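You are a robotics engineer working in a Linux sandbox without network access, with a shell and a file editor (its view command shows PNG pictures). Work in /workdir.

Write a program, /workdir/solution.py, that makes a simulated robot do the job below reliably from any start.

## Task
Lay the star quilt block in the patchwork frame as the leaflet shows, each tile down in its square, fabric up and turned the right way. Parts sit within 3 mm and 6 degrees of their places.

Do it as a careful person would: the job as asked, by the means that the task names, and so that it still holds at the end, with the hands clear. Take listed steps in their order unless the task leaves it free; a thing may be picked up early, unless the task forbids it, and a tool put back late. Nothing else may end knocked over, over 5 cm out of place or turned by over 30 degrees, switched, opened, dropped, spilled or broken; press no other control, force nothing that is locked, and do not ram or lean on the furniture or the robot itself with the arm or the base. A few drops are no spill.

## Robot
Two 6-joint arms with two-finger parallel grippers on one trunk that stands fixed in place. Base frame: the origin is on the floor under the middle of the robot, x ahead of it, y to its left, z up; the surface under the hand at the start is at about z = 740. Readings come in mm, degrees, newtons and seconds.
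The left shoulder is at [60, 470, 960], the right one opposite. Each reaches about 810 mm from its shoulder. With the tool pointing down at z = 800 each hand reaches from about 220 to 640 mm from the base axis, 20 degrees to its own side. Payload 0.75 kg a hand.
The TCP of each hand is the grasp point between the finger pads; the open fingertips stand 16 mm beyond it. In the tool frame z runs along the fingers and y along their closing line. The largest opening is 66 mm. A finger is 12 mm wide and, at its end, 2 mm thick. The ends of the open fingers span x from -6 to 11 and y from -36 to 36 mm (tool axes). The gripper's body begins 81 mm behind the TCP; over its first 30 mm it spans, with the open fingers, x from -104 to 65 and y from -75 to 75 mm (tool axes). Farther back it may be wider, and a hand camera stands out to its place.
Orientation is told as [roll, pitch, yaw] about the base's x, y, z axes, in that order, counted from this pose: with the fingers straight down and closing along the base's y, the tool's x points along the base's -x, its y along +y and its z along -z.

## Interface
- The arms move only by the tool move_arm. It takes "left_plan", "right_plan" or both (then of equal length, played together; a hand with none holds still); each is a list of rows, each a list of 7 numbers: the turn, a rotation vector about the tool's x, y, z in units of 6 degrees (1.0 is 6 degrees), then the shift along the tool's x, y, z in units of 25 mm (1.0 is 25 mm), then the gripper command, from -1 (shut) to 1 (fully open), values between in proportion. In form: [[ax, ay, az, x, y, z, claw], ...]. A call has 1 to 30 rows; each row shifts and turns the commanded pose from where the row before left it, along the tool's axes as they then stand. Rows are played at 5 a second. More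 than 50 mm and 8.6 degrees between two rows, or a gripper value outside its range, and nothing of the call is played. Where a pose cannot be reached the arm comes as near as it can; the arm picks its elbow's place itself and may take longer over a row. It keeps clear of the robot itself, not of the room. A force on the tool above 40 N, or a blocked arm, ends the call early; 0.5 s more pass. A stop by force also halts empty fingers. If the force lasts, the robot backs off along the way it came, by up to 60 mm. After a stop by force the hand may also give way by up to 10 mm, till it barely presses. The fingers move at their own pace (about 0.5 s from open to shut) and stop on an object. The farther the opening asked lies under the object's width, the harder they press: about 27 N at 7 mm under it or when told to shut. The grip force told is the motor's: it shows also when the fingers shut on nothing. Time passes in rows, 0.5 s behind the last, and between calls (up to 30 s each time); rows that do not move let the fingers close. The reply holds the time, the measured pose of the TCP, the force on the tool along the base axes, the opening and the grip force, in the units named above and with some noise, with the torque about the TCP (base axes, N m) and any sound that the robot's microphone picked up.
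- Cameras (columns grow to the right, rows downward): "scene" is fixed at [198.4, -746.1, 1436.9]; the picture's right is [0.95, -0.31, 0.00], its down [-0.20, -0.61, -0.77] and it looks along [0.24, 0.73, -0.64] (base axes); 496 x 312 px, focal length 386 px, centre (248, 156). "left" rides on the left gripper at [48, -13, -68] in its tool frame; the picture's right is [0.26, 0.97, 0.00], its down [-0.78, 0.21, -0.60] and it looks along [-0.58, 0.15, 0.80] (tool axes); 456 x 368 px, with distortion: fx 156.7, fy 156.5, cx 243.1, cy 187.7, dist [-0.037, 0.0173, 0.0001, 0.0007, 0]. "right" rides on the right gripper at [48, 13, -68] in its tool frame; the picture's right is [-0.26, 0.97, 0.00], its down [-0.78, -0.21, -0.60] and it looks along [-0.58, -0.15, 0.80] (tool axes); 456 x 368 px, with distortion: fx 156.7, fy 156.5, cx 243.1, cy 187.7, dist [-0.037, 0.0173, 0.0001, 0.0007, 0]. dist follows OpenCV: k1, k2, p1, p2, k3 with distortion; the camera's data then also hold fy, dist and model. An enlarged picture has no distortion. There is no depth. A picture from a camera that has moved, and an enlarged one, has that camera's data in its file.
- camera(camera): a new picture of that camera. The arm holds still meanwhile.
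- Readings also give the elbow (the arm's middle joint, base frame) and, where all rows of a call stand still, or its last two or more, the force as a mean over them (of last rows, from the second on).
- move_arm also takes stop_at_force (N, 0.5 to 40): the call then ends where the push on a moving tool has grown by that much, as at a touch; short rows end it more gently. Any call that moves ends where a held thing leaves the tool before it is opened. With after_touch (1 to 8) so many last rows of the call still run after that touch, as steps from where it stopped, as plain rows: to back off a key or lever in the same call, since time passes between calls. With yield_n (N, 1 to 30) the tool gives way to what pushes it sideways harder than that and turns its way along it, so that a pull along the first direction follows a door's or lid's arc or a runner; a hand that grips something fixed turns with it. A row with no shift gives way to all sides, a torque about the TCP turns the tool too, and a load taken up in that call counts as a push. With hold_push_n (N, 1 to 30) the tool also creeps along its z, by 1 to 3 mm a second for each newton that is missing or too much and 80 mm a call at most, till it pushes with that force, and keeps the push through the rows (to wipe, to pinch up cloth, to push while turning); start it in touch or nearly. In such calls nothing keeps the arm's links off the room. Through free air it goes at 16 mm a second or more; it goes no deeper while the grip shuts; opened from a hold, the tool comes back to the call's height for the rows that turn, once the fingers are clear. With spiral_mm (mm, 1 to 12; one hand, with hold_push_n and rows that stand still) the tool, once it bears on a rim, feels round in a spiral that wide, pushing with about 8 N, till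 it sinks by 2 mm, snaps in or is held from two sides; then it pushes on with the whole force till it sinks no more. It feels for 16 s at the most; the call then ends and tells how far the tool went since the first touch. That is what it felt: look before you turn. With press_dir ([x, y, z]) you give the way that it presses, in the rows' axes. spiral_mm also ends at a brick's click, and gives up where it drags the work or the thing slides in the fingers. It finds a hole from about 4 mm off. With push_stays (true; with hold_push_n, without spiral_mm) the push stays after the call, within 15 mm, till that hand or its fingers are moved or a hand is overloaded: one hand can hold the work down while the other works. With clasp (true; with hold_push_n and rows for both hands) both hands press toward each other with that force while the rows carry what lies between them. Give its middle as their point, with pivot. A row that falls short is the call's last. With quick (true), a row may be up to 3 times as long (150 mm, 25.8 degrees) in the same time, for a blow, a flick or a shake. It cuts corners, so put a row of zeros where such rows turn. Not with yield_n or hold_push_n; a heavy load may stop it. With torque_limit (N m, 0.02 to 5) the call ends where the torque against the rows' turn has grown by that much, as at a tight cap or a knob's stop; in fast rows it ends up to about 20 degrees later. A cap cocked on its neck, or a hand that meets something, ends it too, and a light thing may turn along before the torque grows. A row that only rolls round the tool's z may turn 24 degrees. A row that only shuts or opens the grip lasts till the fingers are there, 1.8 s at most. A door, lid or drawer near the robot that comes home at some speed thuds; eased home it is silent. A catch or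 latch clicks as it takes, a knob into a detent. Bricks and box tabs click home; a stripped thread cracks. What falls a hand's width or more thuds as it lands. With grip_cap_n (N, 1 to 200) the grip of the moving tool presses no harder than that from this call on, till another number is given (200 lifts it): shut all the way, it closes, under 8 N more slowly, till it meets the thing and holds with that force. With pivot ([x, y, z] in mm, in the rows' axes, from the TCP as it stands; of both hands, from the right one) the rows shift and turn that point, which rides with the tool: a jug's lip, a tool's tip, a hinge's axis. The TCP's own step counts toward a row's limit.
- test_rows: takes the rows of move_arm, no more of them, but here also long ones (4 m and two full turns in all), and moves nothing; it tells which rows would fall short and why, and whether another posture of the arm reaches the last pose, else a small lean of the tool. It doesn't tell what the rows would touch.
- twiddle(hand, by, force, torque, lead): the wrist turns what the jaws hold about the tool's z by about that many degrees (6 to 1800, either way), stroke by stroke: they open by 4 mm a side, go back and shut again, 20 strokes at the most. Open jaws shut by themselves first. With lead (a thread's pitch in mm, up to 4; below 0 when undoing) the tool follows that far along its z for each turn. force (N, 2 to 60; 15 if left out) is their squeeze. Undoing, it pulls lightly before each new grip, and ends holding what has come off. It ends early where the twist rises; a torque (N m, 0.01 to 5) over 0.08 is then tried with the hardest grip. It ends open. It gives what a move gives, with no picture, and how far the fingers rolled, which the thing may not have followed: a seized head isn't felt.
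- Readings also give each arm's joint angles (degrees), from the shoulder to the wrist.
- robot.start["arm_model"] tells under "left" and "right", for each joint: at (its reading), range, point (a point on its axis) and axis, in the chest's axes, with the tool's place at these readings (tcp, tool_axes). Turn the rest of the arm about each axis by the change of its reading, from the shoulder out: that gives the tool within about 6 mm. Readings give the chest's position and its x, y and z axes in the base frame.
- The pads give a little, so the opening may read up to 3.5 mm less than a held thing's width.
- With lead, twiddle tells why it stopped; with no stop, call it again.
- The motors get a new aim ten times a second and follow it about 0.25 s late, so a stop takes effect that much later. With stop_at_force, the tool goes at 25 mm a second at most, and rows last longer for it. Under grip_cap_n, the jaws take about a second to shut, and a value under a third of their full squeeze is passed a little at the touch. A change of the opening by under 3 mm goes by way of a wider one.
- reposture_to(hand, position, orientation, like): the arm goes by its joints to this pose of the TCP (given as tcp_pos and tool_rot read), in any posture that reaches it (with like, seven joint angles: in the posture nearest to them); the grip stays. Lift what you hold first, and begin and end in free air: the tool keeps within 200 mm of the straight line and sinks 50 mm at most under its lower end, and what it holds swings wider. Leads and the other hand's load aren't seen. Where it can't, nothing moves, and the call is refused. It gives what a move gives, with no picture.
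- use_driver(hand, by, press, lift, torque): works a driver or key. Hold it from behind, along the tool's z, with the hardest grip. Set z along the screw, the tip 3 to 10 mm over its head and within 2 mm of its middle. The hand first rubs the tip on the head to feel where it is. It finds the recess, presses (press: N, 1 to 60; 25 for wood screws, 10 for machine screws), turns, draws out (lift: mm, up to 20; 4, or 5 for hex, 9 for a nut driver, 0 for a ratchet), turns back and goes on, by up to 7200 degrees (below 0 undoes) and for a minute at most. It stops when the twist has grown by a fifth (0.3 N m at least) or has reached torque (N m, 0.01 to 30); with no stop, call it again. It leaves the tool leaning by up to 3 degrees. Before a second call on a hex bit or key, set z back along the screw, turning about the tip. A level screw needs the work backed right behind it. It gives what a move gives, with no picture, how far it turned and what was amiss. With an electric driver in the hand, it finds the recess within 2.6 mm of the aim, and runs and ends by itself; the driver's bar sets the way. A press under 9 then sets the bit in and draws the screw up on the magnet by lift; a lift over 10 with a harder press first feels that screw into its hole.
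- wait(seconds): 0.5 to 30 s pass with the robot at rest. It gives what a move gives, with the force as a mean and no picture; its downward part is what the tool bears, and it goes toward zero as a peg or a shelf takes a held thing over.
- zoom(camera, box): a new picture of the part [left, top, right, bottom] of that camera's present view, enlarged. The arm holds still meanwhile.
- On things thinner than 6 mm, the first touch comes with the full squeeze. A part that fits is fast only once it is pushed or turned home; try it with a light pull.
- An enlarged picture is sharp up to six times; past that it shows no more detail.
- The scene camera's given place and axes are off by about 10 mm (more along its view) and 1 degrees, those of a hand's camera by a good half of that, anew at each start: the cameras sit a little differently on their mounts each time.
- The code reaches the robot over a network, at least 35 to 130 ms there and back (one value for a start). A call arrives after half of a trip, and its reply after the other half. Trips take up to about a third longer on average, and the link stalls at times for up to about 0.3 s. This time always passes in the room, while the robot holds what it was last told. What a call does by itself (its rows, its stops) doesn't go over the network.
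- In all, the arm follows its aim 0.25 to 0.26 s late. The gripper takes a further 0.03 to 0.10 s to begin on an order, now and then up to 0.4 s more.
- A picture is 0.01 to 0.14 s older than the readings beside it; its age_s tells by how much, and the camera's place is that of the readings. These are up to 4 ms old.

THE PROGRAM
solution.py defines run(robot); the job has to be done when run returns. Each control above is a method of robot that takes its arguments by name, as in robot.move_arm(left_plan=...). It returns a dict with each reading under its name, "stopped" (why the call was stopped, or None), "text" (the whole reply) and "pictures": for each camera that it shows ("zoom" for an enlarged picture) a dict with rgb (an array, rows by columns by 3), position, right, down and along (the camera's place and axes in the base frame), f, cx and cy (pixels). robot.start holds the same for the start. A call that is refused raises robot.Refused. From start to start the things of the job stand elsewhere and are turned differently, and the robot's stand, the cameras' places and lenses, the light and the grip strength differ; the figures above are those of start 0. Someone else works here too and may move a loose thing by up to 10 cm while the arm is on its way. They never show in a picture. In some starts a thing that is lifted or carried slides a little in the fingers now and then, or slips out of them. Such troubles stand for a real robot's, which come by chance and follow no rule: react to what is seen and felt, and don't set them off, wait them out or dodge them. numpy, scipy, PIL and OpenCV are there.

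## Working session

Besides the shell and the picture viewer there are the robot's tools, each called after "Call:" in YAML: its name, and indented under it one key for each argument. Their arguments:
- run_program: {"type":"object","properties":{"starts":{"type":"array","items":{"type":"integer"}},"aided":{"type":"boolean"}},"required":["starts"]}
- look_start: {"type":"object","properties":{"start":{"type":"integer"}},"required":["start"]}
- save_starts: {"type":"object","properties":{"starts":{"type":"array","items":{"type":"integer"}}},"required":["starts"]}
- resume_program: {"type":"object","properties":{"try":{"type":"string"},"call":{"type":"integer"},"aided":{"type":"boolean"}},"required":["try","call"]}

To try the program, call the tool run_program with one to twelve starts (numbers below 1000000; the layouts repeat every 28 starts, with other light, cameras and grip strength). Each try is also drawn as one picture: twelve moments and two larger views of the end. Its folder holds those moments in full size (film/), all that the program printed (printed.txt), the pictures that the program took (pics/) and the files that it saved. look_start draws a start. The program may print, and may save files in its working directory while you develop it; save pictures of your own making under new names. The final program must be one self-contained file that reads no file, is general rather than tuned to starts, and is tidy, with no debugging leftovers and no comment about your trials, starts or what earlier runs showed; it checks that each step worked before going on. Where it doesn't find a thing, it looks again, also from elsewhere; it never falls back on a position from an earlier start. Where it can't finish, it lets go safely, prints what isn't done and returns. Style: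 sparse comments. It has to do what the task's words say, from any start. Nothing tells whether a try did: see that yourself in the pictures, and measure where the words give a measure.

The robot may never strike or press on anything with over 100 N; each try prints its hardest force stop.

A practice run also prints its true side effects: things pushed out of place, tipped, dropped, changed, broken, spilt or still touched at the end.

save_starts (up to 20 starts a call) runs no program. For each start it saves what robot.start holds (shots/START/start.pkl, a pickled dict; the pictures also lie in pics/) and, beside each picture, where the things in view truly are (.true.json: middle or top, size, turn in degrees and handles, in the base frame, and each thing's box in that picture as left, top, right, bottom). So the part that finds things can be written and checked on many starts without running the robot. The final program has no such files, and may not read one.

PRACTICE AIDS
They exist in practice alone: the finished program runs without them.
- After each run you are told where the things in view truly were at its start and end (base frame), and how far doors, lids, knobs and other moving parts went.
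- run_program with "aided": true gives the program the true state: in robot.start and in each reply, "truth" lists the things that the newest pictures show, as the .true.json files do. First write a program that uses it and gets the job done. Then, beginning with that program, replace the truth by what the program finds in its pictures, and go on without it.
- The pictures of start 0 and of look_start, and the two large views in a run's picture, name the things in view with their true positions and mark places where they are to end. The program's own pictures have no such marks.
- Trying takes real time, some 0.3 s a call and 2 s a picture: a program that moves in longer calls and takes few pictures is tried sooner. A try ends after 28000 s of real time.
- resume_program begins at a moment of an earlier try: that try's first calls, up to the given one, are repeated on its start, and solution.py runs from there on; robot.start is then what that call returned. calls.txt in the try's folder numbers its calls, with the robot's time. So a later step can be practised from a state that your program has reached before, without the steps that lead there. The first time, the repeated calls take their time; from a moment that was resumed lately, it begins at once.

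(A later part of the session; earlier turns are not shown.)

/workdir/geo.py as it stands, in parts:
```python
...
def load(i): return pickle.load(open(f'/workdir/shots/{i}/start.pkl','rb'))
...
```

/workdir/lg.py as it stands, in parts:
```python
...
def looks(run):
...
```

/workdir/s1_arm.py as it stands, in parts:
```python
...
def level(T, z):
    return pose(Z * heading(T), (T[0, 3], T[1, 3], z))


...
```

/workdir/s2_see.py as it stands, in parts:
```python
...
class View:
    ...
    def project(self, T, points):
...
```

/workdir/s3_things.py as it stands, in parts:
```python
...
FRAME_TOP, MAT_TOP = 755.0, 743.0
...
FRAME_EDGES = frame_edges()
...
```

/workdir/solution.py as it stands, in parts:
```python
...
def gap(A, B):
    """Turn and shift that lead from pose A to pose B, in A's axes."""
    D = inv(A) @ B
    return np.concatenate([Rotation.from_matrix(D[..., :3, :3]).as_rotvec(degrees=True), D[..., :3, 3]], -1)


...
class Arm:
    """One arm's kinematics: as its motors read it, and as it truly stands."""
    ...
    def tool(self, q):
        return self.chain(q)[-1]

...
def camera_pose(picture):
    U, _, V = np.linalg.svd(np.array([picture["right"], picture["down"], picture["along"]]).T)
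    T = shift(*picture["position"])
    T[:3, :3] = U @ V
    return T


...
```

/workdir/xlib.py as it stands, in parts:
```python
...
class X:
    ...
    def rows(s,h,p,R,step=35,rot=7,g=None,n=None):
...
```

```bash
cd /workdir && python3 lg.py 019_start8 73 83 look frame hold say note | cut -c1-150 && python3 - <<'E'
from lg import *
vs=looks('019_start8')
ims=[]
for i in (75,76,79,80):
    v=vs[i];im=cv2.resize(v.raw,None,fx=1.5,fy=1.5,interpolation=cv2.INTER_CUBIC)
    for p in v.project(v.frame,FRAME_EDGES[0]): cv2.circle(im,tuple(np.int32((p+.5)*1.5)),1,(255,0,255),-1)
    ims.append(im)
cv2.imwrite('v/a.png',np.vstack([np.hstack(ims[:2]),np.hstack(ims[2:])])[...,::-1])
E
```

```text
LOOK 73 seat2 left [-49.1  55.8  54.8  35.4  52.8 106.1] 57.7
   frame [-0.   0.1 -0.1 -0.1 -0.3  0.4] 313 0.93 [0.  0.  0.  0.1 0.1 0.1]
  seat 1 [ 0.4  0.3 -0.4  0.4 -0.  -0.3] up 0.0 1.00 2 turn 0.0
   note 884 [-0.3 -0.4 -1.1  0.2  0.5 -0.3] 57.7 [-12.0, 3.6, 0.5] 0.2 
   note 885 [-0.2 -0.7 -0.4  0.2 -0.1 -0.4] 57.7 [-6.5, 2.2, 1.9] 0.0 
LOOK 74 pick left [-16.9  55.6  54.5   1.6  56.3 157.6] 57.7
   note 888 [ 0.2 -0.5 -0.4 -0.3  0.   0.3] 57.7 [3.0, -1.3, 3.2] 0.1 
   note 890 [ 0.2 -0.8 -0.2 -0.2 -0.1  0.3] 57.7 [-5.9, 1.1, 1.9] 0.0 
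   note 891 [ 0.  -1.8 -0.2  0.2 -0.1 -0.2] 57.7 [-5.9, 0.6, -1.0] 0.1 
   note 892 [-0.2 -2.  -0.3  0.4  0.1 -0.5] 57.7 [2.1, -1.3, -1.9] 0.0 
   note 894 [-0.2 -2.3 -0.3  0.4  0.5 -0.5] 57.7 [5.5, -0.9, -3.1] 0.0 
   note 895 [-0.1 -2.5 -0.3  0.4  0.5 -0.5] 57.7 [6.3, -1.4, -3.7] 0.0 
   note 897 [-0.1 -2.6 -0.3  0.4  0.1 -0.6] 57.7 [11.6, -3.0, -4.2] 0.1 
   note 898 [-0.1 -2.5 -0.3  0.2  0.1 -0.3] 46.9 [3.4, -0.9, 0.2] 32.7 
pick left 1 [663.8 287.6] 180.0 18.0 0.0 [ 0.1 -0.6  0.1 -1.8 -0.3  0.5] w 46.9 True
   note 900 [ 0.  -2.2 -1.2 -0.   0.6  0. ] 46.9 [0.5, 0.4, -4.8] 33.1 
   note 907 [ -13.3    5.2  -12.6  -11.9  -18.8 -103.8] 46.9 [15.0, -4.0, -3.0] 33.4 
   note 912 [ 0.  -1.4  0.6  0.1 -0.3  0. ] 46.9 [-13.4, 6.4, 0.2] 32.9 
   note 914 [ 0.2 -1.9  2.1 -0.4 -1.1  0.5] 46.9 [-2.1, 0.7, 1.9] 33.2 
LOOK 75 lay0 left [ -27.7   61.7   39.9  -21.    73.1 -115.9] 46.9
   hold [-0.8 -2.3  0.1 -1.4  1.2 -1.5] 0.92 0.96 [2.3 2.8 0.4 0.1 0.1 0.5]
   frame [ 0.2 -0.   0.   0.2 -0.  -0.4] 120 0.91 [0.1 0.1 0.1 0.1 0.1 0.2]
  lay 0 tip 0 [  2.2   0.9  -0.2  -0.6   1.4 -17.7]
   note 916 [-0.1 -1.4  0.6 -0.1 -0.4  0. ] 46.9 [-13.0, 7.3, 1.1] 33.0 
   note 917 [-0.1 -2.6 -0.  -0.3 -0.1  0. ] 46.9 [3.7, -1.6, -2.5] 32.6 
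   note 919 [ 0.1 -3.4  0.7 -0.2 -0.6  0.4] 46.9 [1.9, -0.5, -4.1] 33.0 
   note 920 [ 0.1 -3.3  0.6  0.1 -0.5  0.3] 46.9 [2.4, -1.3, -3.8] 32.9 
   note 922 [-0.2 -0.8  1.5  0.4 -1.3  0. ] 46.9 [-6.9, 4.9, 9.3] 32.9 
   note 924 [-0.2 -0.8  0.7  0.2 -0.2 -0. ] 46.9 [1.5, -1.1, 4.5] 33.1 
   note 925 [-0.3 -1.8  0.6  0.1  0.1  0.4] 46.9 [4.1, -1.5, 1.1] 32.6 
   note 926 [-0.4 -2.3  0.7 -0.1 -0.2  0.6] 46.9 [2.9, -1.5, -1.3] 33.2 
   note 928 [-0.6 -2.6  0.6 -0.3 -0.5  0.5] 46.9 [6.7, -3.0, -2.5] 33.3 
   note 929 [-0.5 -2.7 -0.  -0.4 -0.1  0.1] 46.9 [11.6, -5.6, -4.2] 33.3 
   note 931 [-0.2 -2.8  0.2  0.  -0.2 -0.2] 46.9 [12.8, -7.4, -3.7] 32.9 
   note 932 [ 0.1 -3.   0.8  0.2 -0.6 -0.1] 46.9 [5.4, -3.3, -3.4] 33.5 
   note 934 [ 0.2 -2.8  0.5  0.  -0.4  0.1] 46.9 [12.0, -6.8, -3.1] 33.0 
LOOK 76 lay1 left [ -28.2   64.6   36.9  -19.3   74.9 -117.1] 46.9
   hold [-0.5 -0.2 -0.2 -0.   0.1  0. ] 0.92 0.96 [2.2 2.8 0.4 0.1 0.1 0.5]
   frame [-0.1 -0.   0.1 -0.2  0.2  0.6] 20 0.19 [0.1 0.1 0.1 0.2 0.1 0.2]
frame not seen 20 0.2
  lay 1 tip 0 [ 0.2  0.5 -0.   1.7  0.5 -0.9]
   note 935 [ 0.2 -2.7  0.3 -0.1 -0.4  0.2] 46.9 [15.3, -7.4, -3.4] 32.7 
   note 937 [ 0.  -2.7  0.3 -0.2 -0.1  0.1] 46.9 [8.4, -3.4, -4.4] 33.0 
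   note 938 [-0.1 -2.4 -0.3 -0.4  0.2  0.1] 46.9 [16.9, -8.3, -3.0] 32.6 
   note 940 [-0.1 -2.4 -0.2 -0.4 -0.2 -0. ] 46.9 [9.2, -4.4, -3.6] 33.2 
   note 941 [-0.  -2.2 -0.5 -0.5  0.  -0. ] 46.9 [9.4, -4.0, -2.7] 33.1 
LOOK 77 lay2 left [ -28.3   64.1   37.8  -19.2   74.2 -117.1] 46.9
   hold [-0.  0. -0.  0.  0. -0.] 0.89 0.96 [2.2 2.8 0.4 0.1 0.1 0.5]
   frame [-0.1 -0.   0.  -0.2  0.3  0.5] 27 0.24 [0.1 0.1 0.1 0.2 0.1 0.2]
frame not seen 27 0.2
  lay 2 tip 0 [ 0.1  0.8 -0.1  2.   0.8 -1.5]
   note 943 [ 0.1 -2.4  0.3 -0.3 -0.4  0.2] 46.9 [13.5, -7.5, -2.6] 32.7 
   note 944 [ 0.2 -2.  -0.5 -0.2  0.3 -0.3] 46.9 [-2.5, 0.6, -2.7] 33.0 
   note 946 [ 0.1 -1.9 -0.5 -0.1  0.1 -0.3] 46.9 [4.8, -2.8, -1.8] 32.5 
LOOK 78 lay3 left [ -28.1   64.1   37.8  -19.5   74.1 -116.8] 46.9
   hold [ 0.  -0.1  0.  -0.  -0.  -0. ] 0.92 0.96 [2.2 2.8 0.4 0.1 0.1 0.5]
   frame [-0.1 -0.   0.1 -0.2  0.2  0.5] 19 0.18 [0.1 0.1 0.1 0.2 0.1 0.2]
frame not seen 19 0.2
  lay 3 tip 0 [ 0.4  0.8 -0.1  1.2 -0.3 -1.4]
   note 948 [ 0.1 -2.  -0.3 -0.  -0.1 -0.1] 57.7 [0.8, -0.4, -1.1] 0.0 
   note 950 [ 0.1 -3.1  0.7  0.1 -0.4 -0. ] 57.7 [0.1, -0.5, -3.2] 0.1 
LOOK 79 seat left [ -28.    61.6   34.5  -19.1   79.9 -118.4] 57.7
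   frame [-0.1  0.1  0.1 -0.7  0.3  0.5] 51 0.24 [0.1 0.1 0.1 0.2 0.1 0.2]
frame not seen 51 0.2
   note 953 [-0.  -2.3  0.3  0.2 -0.1 -0.3] 57.7 [9.1, -4.2, -3.3] 0.1 
LOOK 80 seat2 left [ -26.6   35.6   89.7  -35.2   34.5 -127.6] 57.7
   frame [-0.   0.   0.4 -2.4  1.3  0. ] 231 0.85 [0.1 0.1 0.1 0.1 0.1 0.1]
  seat 4 [-1.5  2.5  1.  -1.4 -1.9  4.1] up 5.7 0.98 2 turn 0.0
  NOT SEATED
   note 957 [-0.2 -1.3  0.4  0.1 -0.6 -0.1] 57.7 [-13.3, 7.9, 0.1] 0.1 
   note 959 [-0.1 -0.8  0.2 -0.3 -0.2 -0. ] 57.7 [3.6, -2.3, 1.1] 0.0 
LOOK 81 pick left [ -28.3   60.8   39.9  -19.6   75.2 -119. ] 57.7
   note 961 [ 0.  -1.5 -0.2 -0.4 -0.1 -0.1] 57.7 [0.8, -0.3, 0.4] 0.0 
   note 963 [-0.1 -0.9  0.5 -0.3 -0.4  0. ] 57.7 [2.8, -1.3, 4.0] 0.1 
   note 965 [-0.2 -0.9  0.3  0.1 -0.1 -0.2] 46.5 [7.0, -2.1, 3.3] 33.1 
pick left 1 [563.8 110.7] 180.0 18.0 0.0 [-0.2  0.  -0.2  0.6 -0.3 -0.8] w 46.5 True
   note 966 [-0.1 -2.5 -0.9  0.2  0.4 -0.2] 46.5 [2.7, -2.4, -2.9] 32.5 
   note 968 [-0.  -2.7  0.  -0.1 -0.4  0.3] 46.5 [1.3, -1.4, -3.2] 33.1 
   note 970 [ 0.1 -1.7  0.3  0.  -0.6  0.4] 46.5 [-7.9, 4.6, -0.2] 33.2 
   note 972 [-0.  -0.5 -0.4 -0.1  0.2 -0.3] 46.5 [3.5, -1.3, 1.7] 33.0 
LOOK 82 lay0 left [ -27.6   60.5   43.8  -22.2   70.8 -115.1] 46.5
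   hold [ 0.1 -1.2  0.3  0.   1.1  0.3] 0.89 0.95 [2.5 3.  0.4 0.1 0.1 0.5]
   frame [-0.1  0.1  0.3 -0.7  0.4 -0. ] 86 0.67 [0.1 0.1 0.1 0.1 0.1 0.2]
  lay 0 tip 0 [  1.   -0.1   0.4   1.1  -0.8 -10.6]
   note 974 [-0.2 -0.8 -0.4  0.1  0.  -0.2] 46.5 [-12.7, 6.6, 0.5] 33.6 
   note 975 [-0.1 -0.9 -0.4 -0.1  0.1  0.1] 46.5 [-7.0, 3.9, 1.4] 33.0 
   note 977 [ 0.1 -0.9 -0.  -0.4  0.   0.2] 46.5 [4.5, -2.1, 1.5] 33.0 
   note 978 [ 0.2 -0.9 -0.2 -0.4  0.1  0.2] 46.5 [3.4, -2.0, 0.8] 32.8 
   note 980 [ 0.2 -1.   0.  -0.4 -0.1  0.2] 46.5 [-5.4, 2.5, 0.7] 33.0 
LOOK 83 lay1 left [ -28.1   61.6   43.5  -21.1   70.1 -116.2] 46.5
   hold [-0.4 -0.1 -0.2  0.   0.1 -0.1] 0.86 0.96 [2.4 2.9 0.4 0.1 0.1 0.5]
   frame [ 0.1 -0.   0.2  0.1  0.1  0. ] 102 0.88 [0.1 0.1 0.1 0.1 0.1 0.1]
  lay 1 tip 0 [0.  0.4 0.3 1.8 0.1 1.1]
   note 982 [ 0.1 -1.1 -0.  -0.1 -0.3  0. ] 46.5 [-7.7, 4.0, 0.0] 33.0 
   note 983 [-0.1 -1.  -0.3 -0.   0.1 -0.1] 46.5 [7.1, -3.7, -0.1] 33.0 
   note 985 [-0.1 -1.  -0.5 -0.  -0.2 -0.1] 46.5 [0.1, 0.0, 1.1] 33.2 
   note 986 [-0.1 -1.1 -0.4 -0.   0.   0. ] 46.5 [-0.7, -0.9, 0.3] 32.5 
   note 988 [-0.1 -1.3 -0.1 -0.  -0.2 -0.1] 46.5 [-9.9, 5.7, 0.0] 33.1 
```

View /workdir/v/a.png

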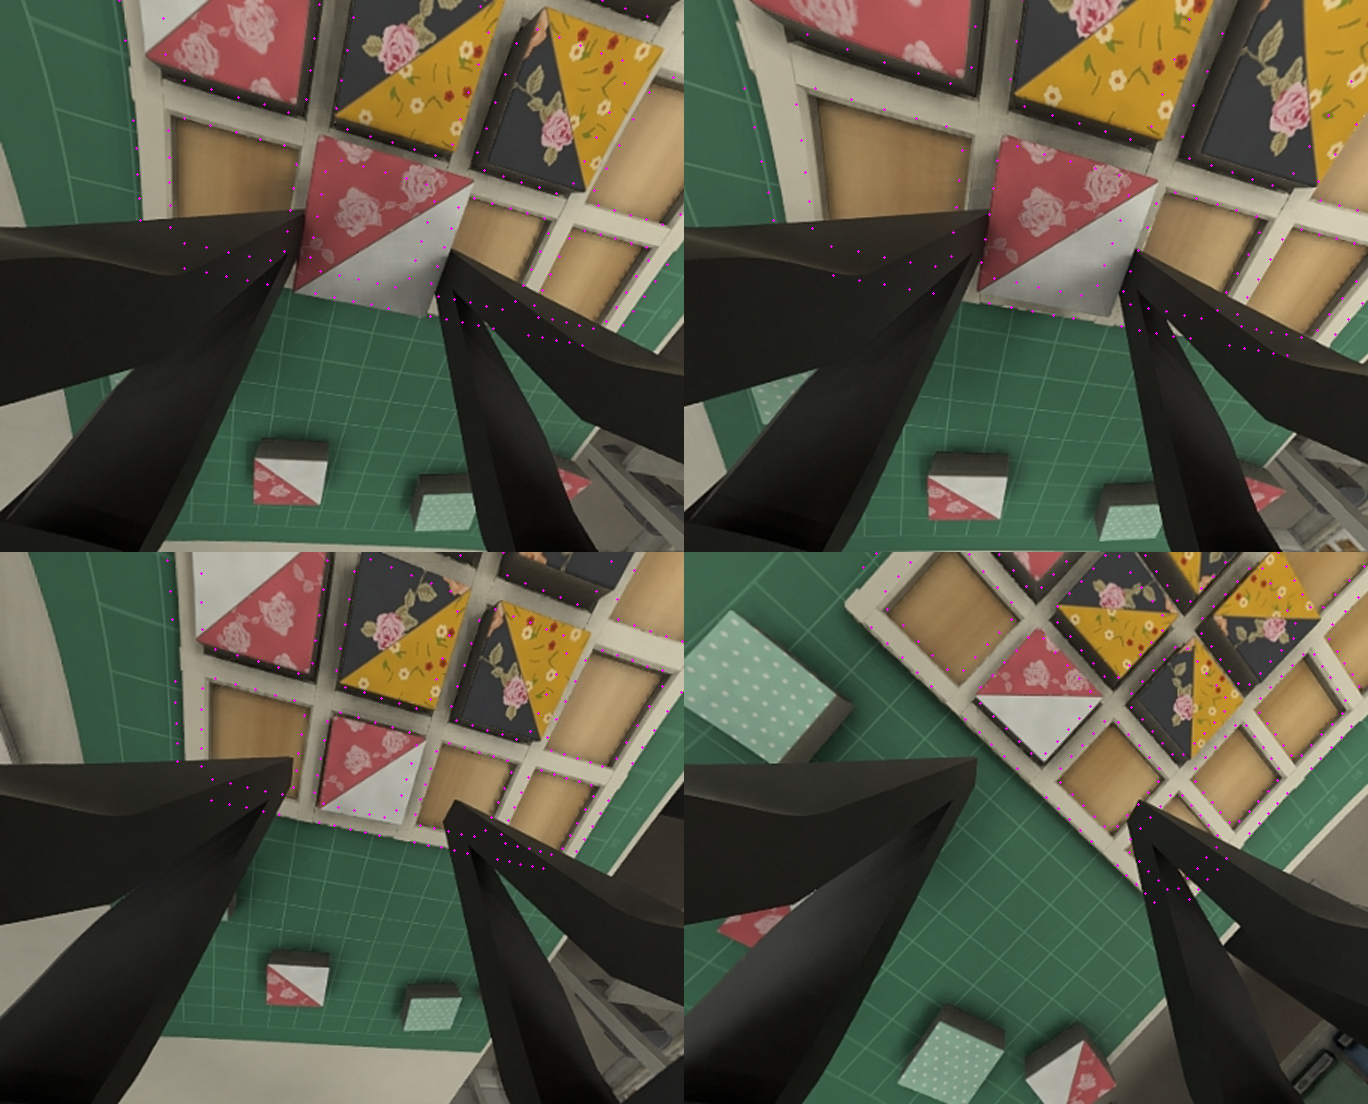

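```bash
cd /workdir
for r in 019_start1 019_start8 016_start0 016_start1; do stat -c '%y %n' runs/$r/solution.py runs/$r/pics/000_left.png runs/$r/say.txt runs/$r/film.png | cut -c12-19,36-; ls runs/$r/pics | wc -l; done; nproc; df -h /workdir | tail -1; python3 - <<'E'
import pickle,numpy as np
np.set_printoptions(precision=2,suppress=True,linewidth=200)
from solution import *
import geo
for run in ('019_start8','019_start1','016_start0'):
    L=pickle.load(open(f'runs/{run}/log.pkl','rb'))
    st=geo.load(int(run.split('start')[1]))
    for nm in ('left','right'):
        a=Arm(nm,st);rows=[]
        for e in L:
            if e[0]=='note' and e[1]==nm: qn=e[3]
            if e[0]=='look' and e[2]==nm: rows.append((a.tool(qn),camera_pose(e[5]),qn))
            if e[0]=='survey' and e[1]==nm: rows.append((a.tool(qn),camera_pose(e[3]),qn))
        T=np.array([r[0] for r in rows]);C=np.array([r[1] for r in rows])
        d=(C-T)[:,:3,3]
        A=np.concatenate([T[:,:3,:3],np.tile(np.eye(3),(len(T),1,1))],2).reshape(-1,6)
        y=np.linalg.lstsq(A,d.ravel(),rcond=None)[0];r1=np.linalg.norm((A@y-d.ravel()).reshape(-1,3),axis=1)
        rot=gap(T@a.mount,C)[:,:3]
        print(run,nm,np.percentile(r1,(50,90,100)),np.percentile(np.linalg.norm(rot-rot.mean(0),axis=1),(50,90,100)))
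E
```

```text
20:05:08 runs/019_start1/solution.py
00:00:00 runs/019_start1/pics/000_left.png
20:24:54 runs/019_start1/say.txt
00:00:00 runs/019_start1/film.png
428
20:05:08 runs/019_start8/solution.py
00:00:00 runs/019_start8/pics/000_left.png
20:44:09 runs/019_start8/say.txt
00:00:00 runs/019_start8/film.png
786
19:24:15 runs/016_start0/solution.py
00:00:00 runs/016_start0/pics/000_left.png
19:41:44 runs/016_start0/say.txt
00:00:00 runs/016_start0/film.png
336
19:24:15 runs/016_start1/solution.py
00:00:00 runs/016_start1/pics/000_left.png
19:45:45 runs/016_start1/say.txt
00:00:00 runs/016_start1/film.png
410
2
/dev/vda        252G  2.5G   79G   3% /
019_start8 left [0.26 0.39 0.54] [0.07 0.11 0.18]
019_start8 right [0.25 0.38 0.47] [0.08 0.11 0.13]
019_start1 left [0.25 0.37 0.67] [0.1  0.15 0.19]
019_start1 right [0.26 0.39 0.54] [0.09 0.14 0.19]
016_start0 left [0.23 0.36 0.48] [0.09 0.13 0.16]
016_start0 right [0.24 0.37 0.5 ] [0.09 0.13 0.36]
```

```bash
cd /workdir && python3 - <<'E'
from lg import *
for run in ('019_start8','019_start1'):
    vs=looks(run);D=[]
    for i,v in enumerate(vs):
        for e in v.after:
            if e[0]=='frame':
                D.append(np.r_[gap(e[2],e[6]),e[3],e[4]])
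                if run[-1]=='8' and 75<=i<=80: print(i,gap(level(e[1],FRAME_TOP),e[6]))
    D=np.array(D);np.set_printoptions(precision=2)
    print(np.percentile(abs(D),(5,50,90,100),axis=0))
E
```

```text
75 [ 0.21  0.    0.09  0.26 -0.06 -0.2 ]
76 [ 0.18  0.02  0.56 -1.57  0.66 -0.16]
77 [ 0.18  0.02  0.54 -1.75  0.95 -0.24]
78 [ 0.2   0.01  0.58 -1.51  0.7  -0.27]
79 [ 0.03  0.12  0.47 -1.59  0.78  0.15]
80 [ 0.09  0.03  0.38 -2.43  1.32 -0.05]
[[  0.     0.     0.     0.     0.     0.    46.     0.74]
 [  0.02   0.02   0.02   0.02   0.03   0.03  83.     0.92]
 [  0.07   0.06   0.07   0.09   0.1    0.12 204.     0.97]
 [  0.18   0.1    0.54   1.56   0.84   0.7  313.     0.99]]
[[  0.     0.     0.     0.     0.     0.    89.1    0.76]
 [  0.02   0.02   0.01   0.02   0.03   0.05 158.     0.89]
 [  0.07   0.06   0.04   0.07   0.1    0.13 272.8    0.97]
 [  0.1    0.11   0.24   0.38   0.38   0.6  385.     0.99]]
```

```bash
cd /workdir && python3 - <<'E'
import pickle,numpy as np
np.set_printoptions(precision=2,suppress=True,linewidth=200)
for run in ('019_start8','019_start1'):
    L=pickle.load(open(f'runs/{run}/log.pkl','rb'));R=[];tag='survey'
    for e in L:
        if e[0]=='look': tag=e[1]
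        if e[0]=='measure': m=e
        if e[0]=='print': R.append((m[1],tag=='survey',m[7],m[4],m[5],e[2],np.abs(e[1][:3]).max(),np.abs(e[1][3:]).max()))
    R=np.array(R)
    for k in range(3):
        for sv in (1,0):
            r=R[(R[:,0]==k)&(R[:,1]==sv)]
            print(run,k,'survey' if sv else 'close ',len(r),'dist',np.percentile(r[:,2],(0,50,100)).round(),'share',np.percentile(r[:,3],(0,50)),'score',np.percentile(r[:,4],(0,50)),'agree',np.percentile(r[:,5],(0,10,50)),'rot',np.percentile(r[:,6],(50,100)),'sh',np.percentile(r[:,7],(50,100)))
E
```

```text
019_start8 0 survey 3 dist [200. 205. 234.] share [0.69 0.73] score [0.76 0.77] agree [0.99 0.99 1.  ] rot [0.9  0.98] sh [0.3  0.42]
019_start8 0 close  8 dist [ 99. 102. 120.] share [0.52 0.59] score [0.71 0.74] agree [0.98 0.99 1.  ] rot [0.34 0.56] sh [0.27 0.36]
019_start8 1 survey 8 dist [188. 238. 359.] share [0.23 0.83] score [0.72 0.78] agree [0.32 0.78 0.99] rot [0.6  4.77] sh [0.65 3.79]
019_start8 1 close  13 dist [ 97. 104. 144.] share [0.71 0.81] score [0.67 0.72] agree [0.98 0.99 0.99] rot [0.39 1.76] sh [0.3  0.73]
019_start8 2 survey 3 dist [232. 286. 290.] share [0.71 0.9 ] score [0.75 0.84] agree [0.84 0.85 0.9 ] rot [0.63 1.05] sh [0.43 2.05]
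019_start8 2 close  12 dist [100. 103. 154.] share [0.85 0.94] score [0.74 0.83] agree [0.84 0.91 0.97] rot [0.28 0.53] sh [0.25 1.1 ]
019_start1 0 survey 3 dist [205. 212. 215.] share [0.6  0.65] score [0.75 0.75] agree [0.98 0.98 0.98] rot [0.98 1.19] sh [0.47 0.66]
019_start1 0 close  5 dist [113. 122. 128.] share [0.56 0.58] score [0.72 0.73] agree [0.98 0.98 0.99] rot [0.45 0.53] sh [0.22 0.25]
019_start1 1 survey 7 dist [219. 239. 314.] share [0.73 0.8 ] score [0.74 0.78] agree [0.56 0.8  0.99] rot [1.59 1.97] sh [0.48 0.79]
019_start1 1 close  13 dist [111. 119. 220.] share [0.74 0.84] score [0.71 0.73] agree [0.98 0.98 0.99] rot [0.43 2.5 ] sh [0.77 1.77]
019_start1 2 survey 3 dist [223. 246. 283.] share [0.89 0.92] score [0.81 0.81] agree [0.72 0.76 0.93] rot [1.48 2.47] sh [0.45 1.1 ]
019_start1 2 close  7 dist [114. 116. 244.] share [0.85 0.92] score [0.8  0.86] agree [0.89 0.89 0.9 ] rot [0.4  1.55] sh [0.74 1.19]
```

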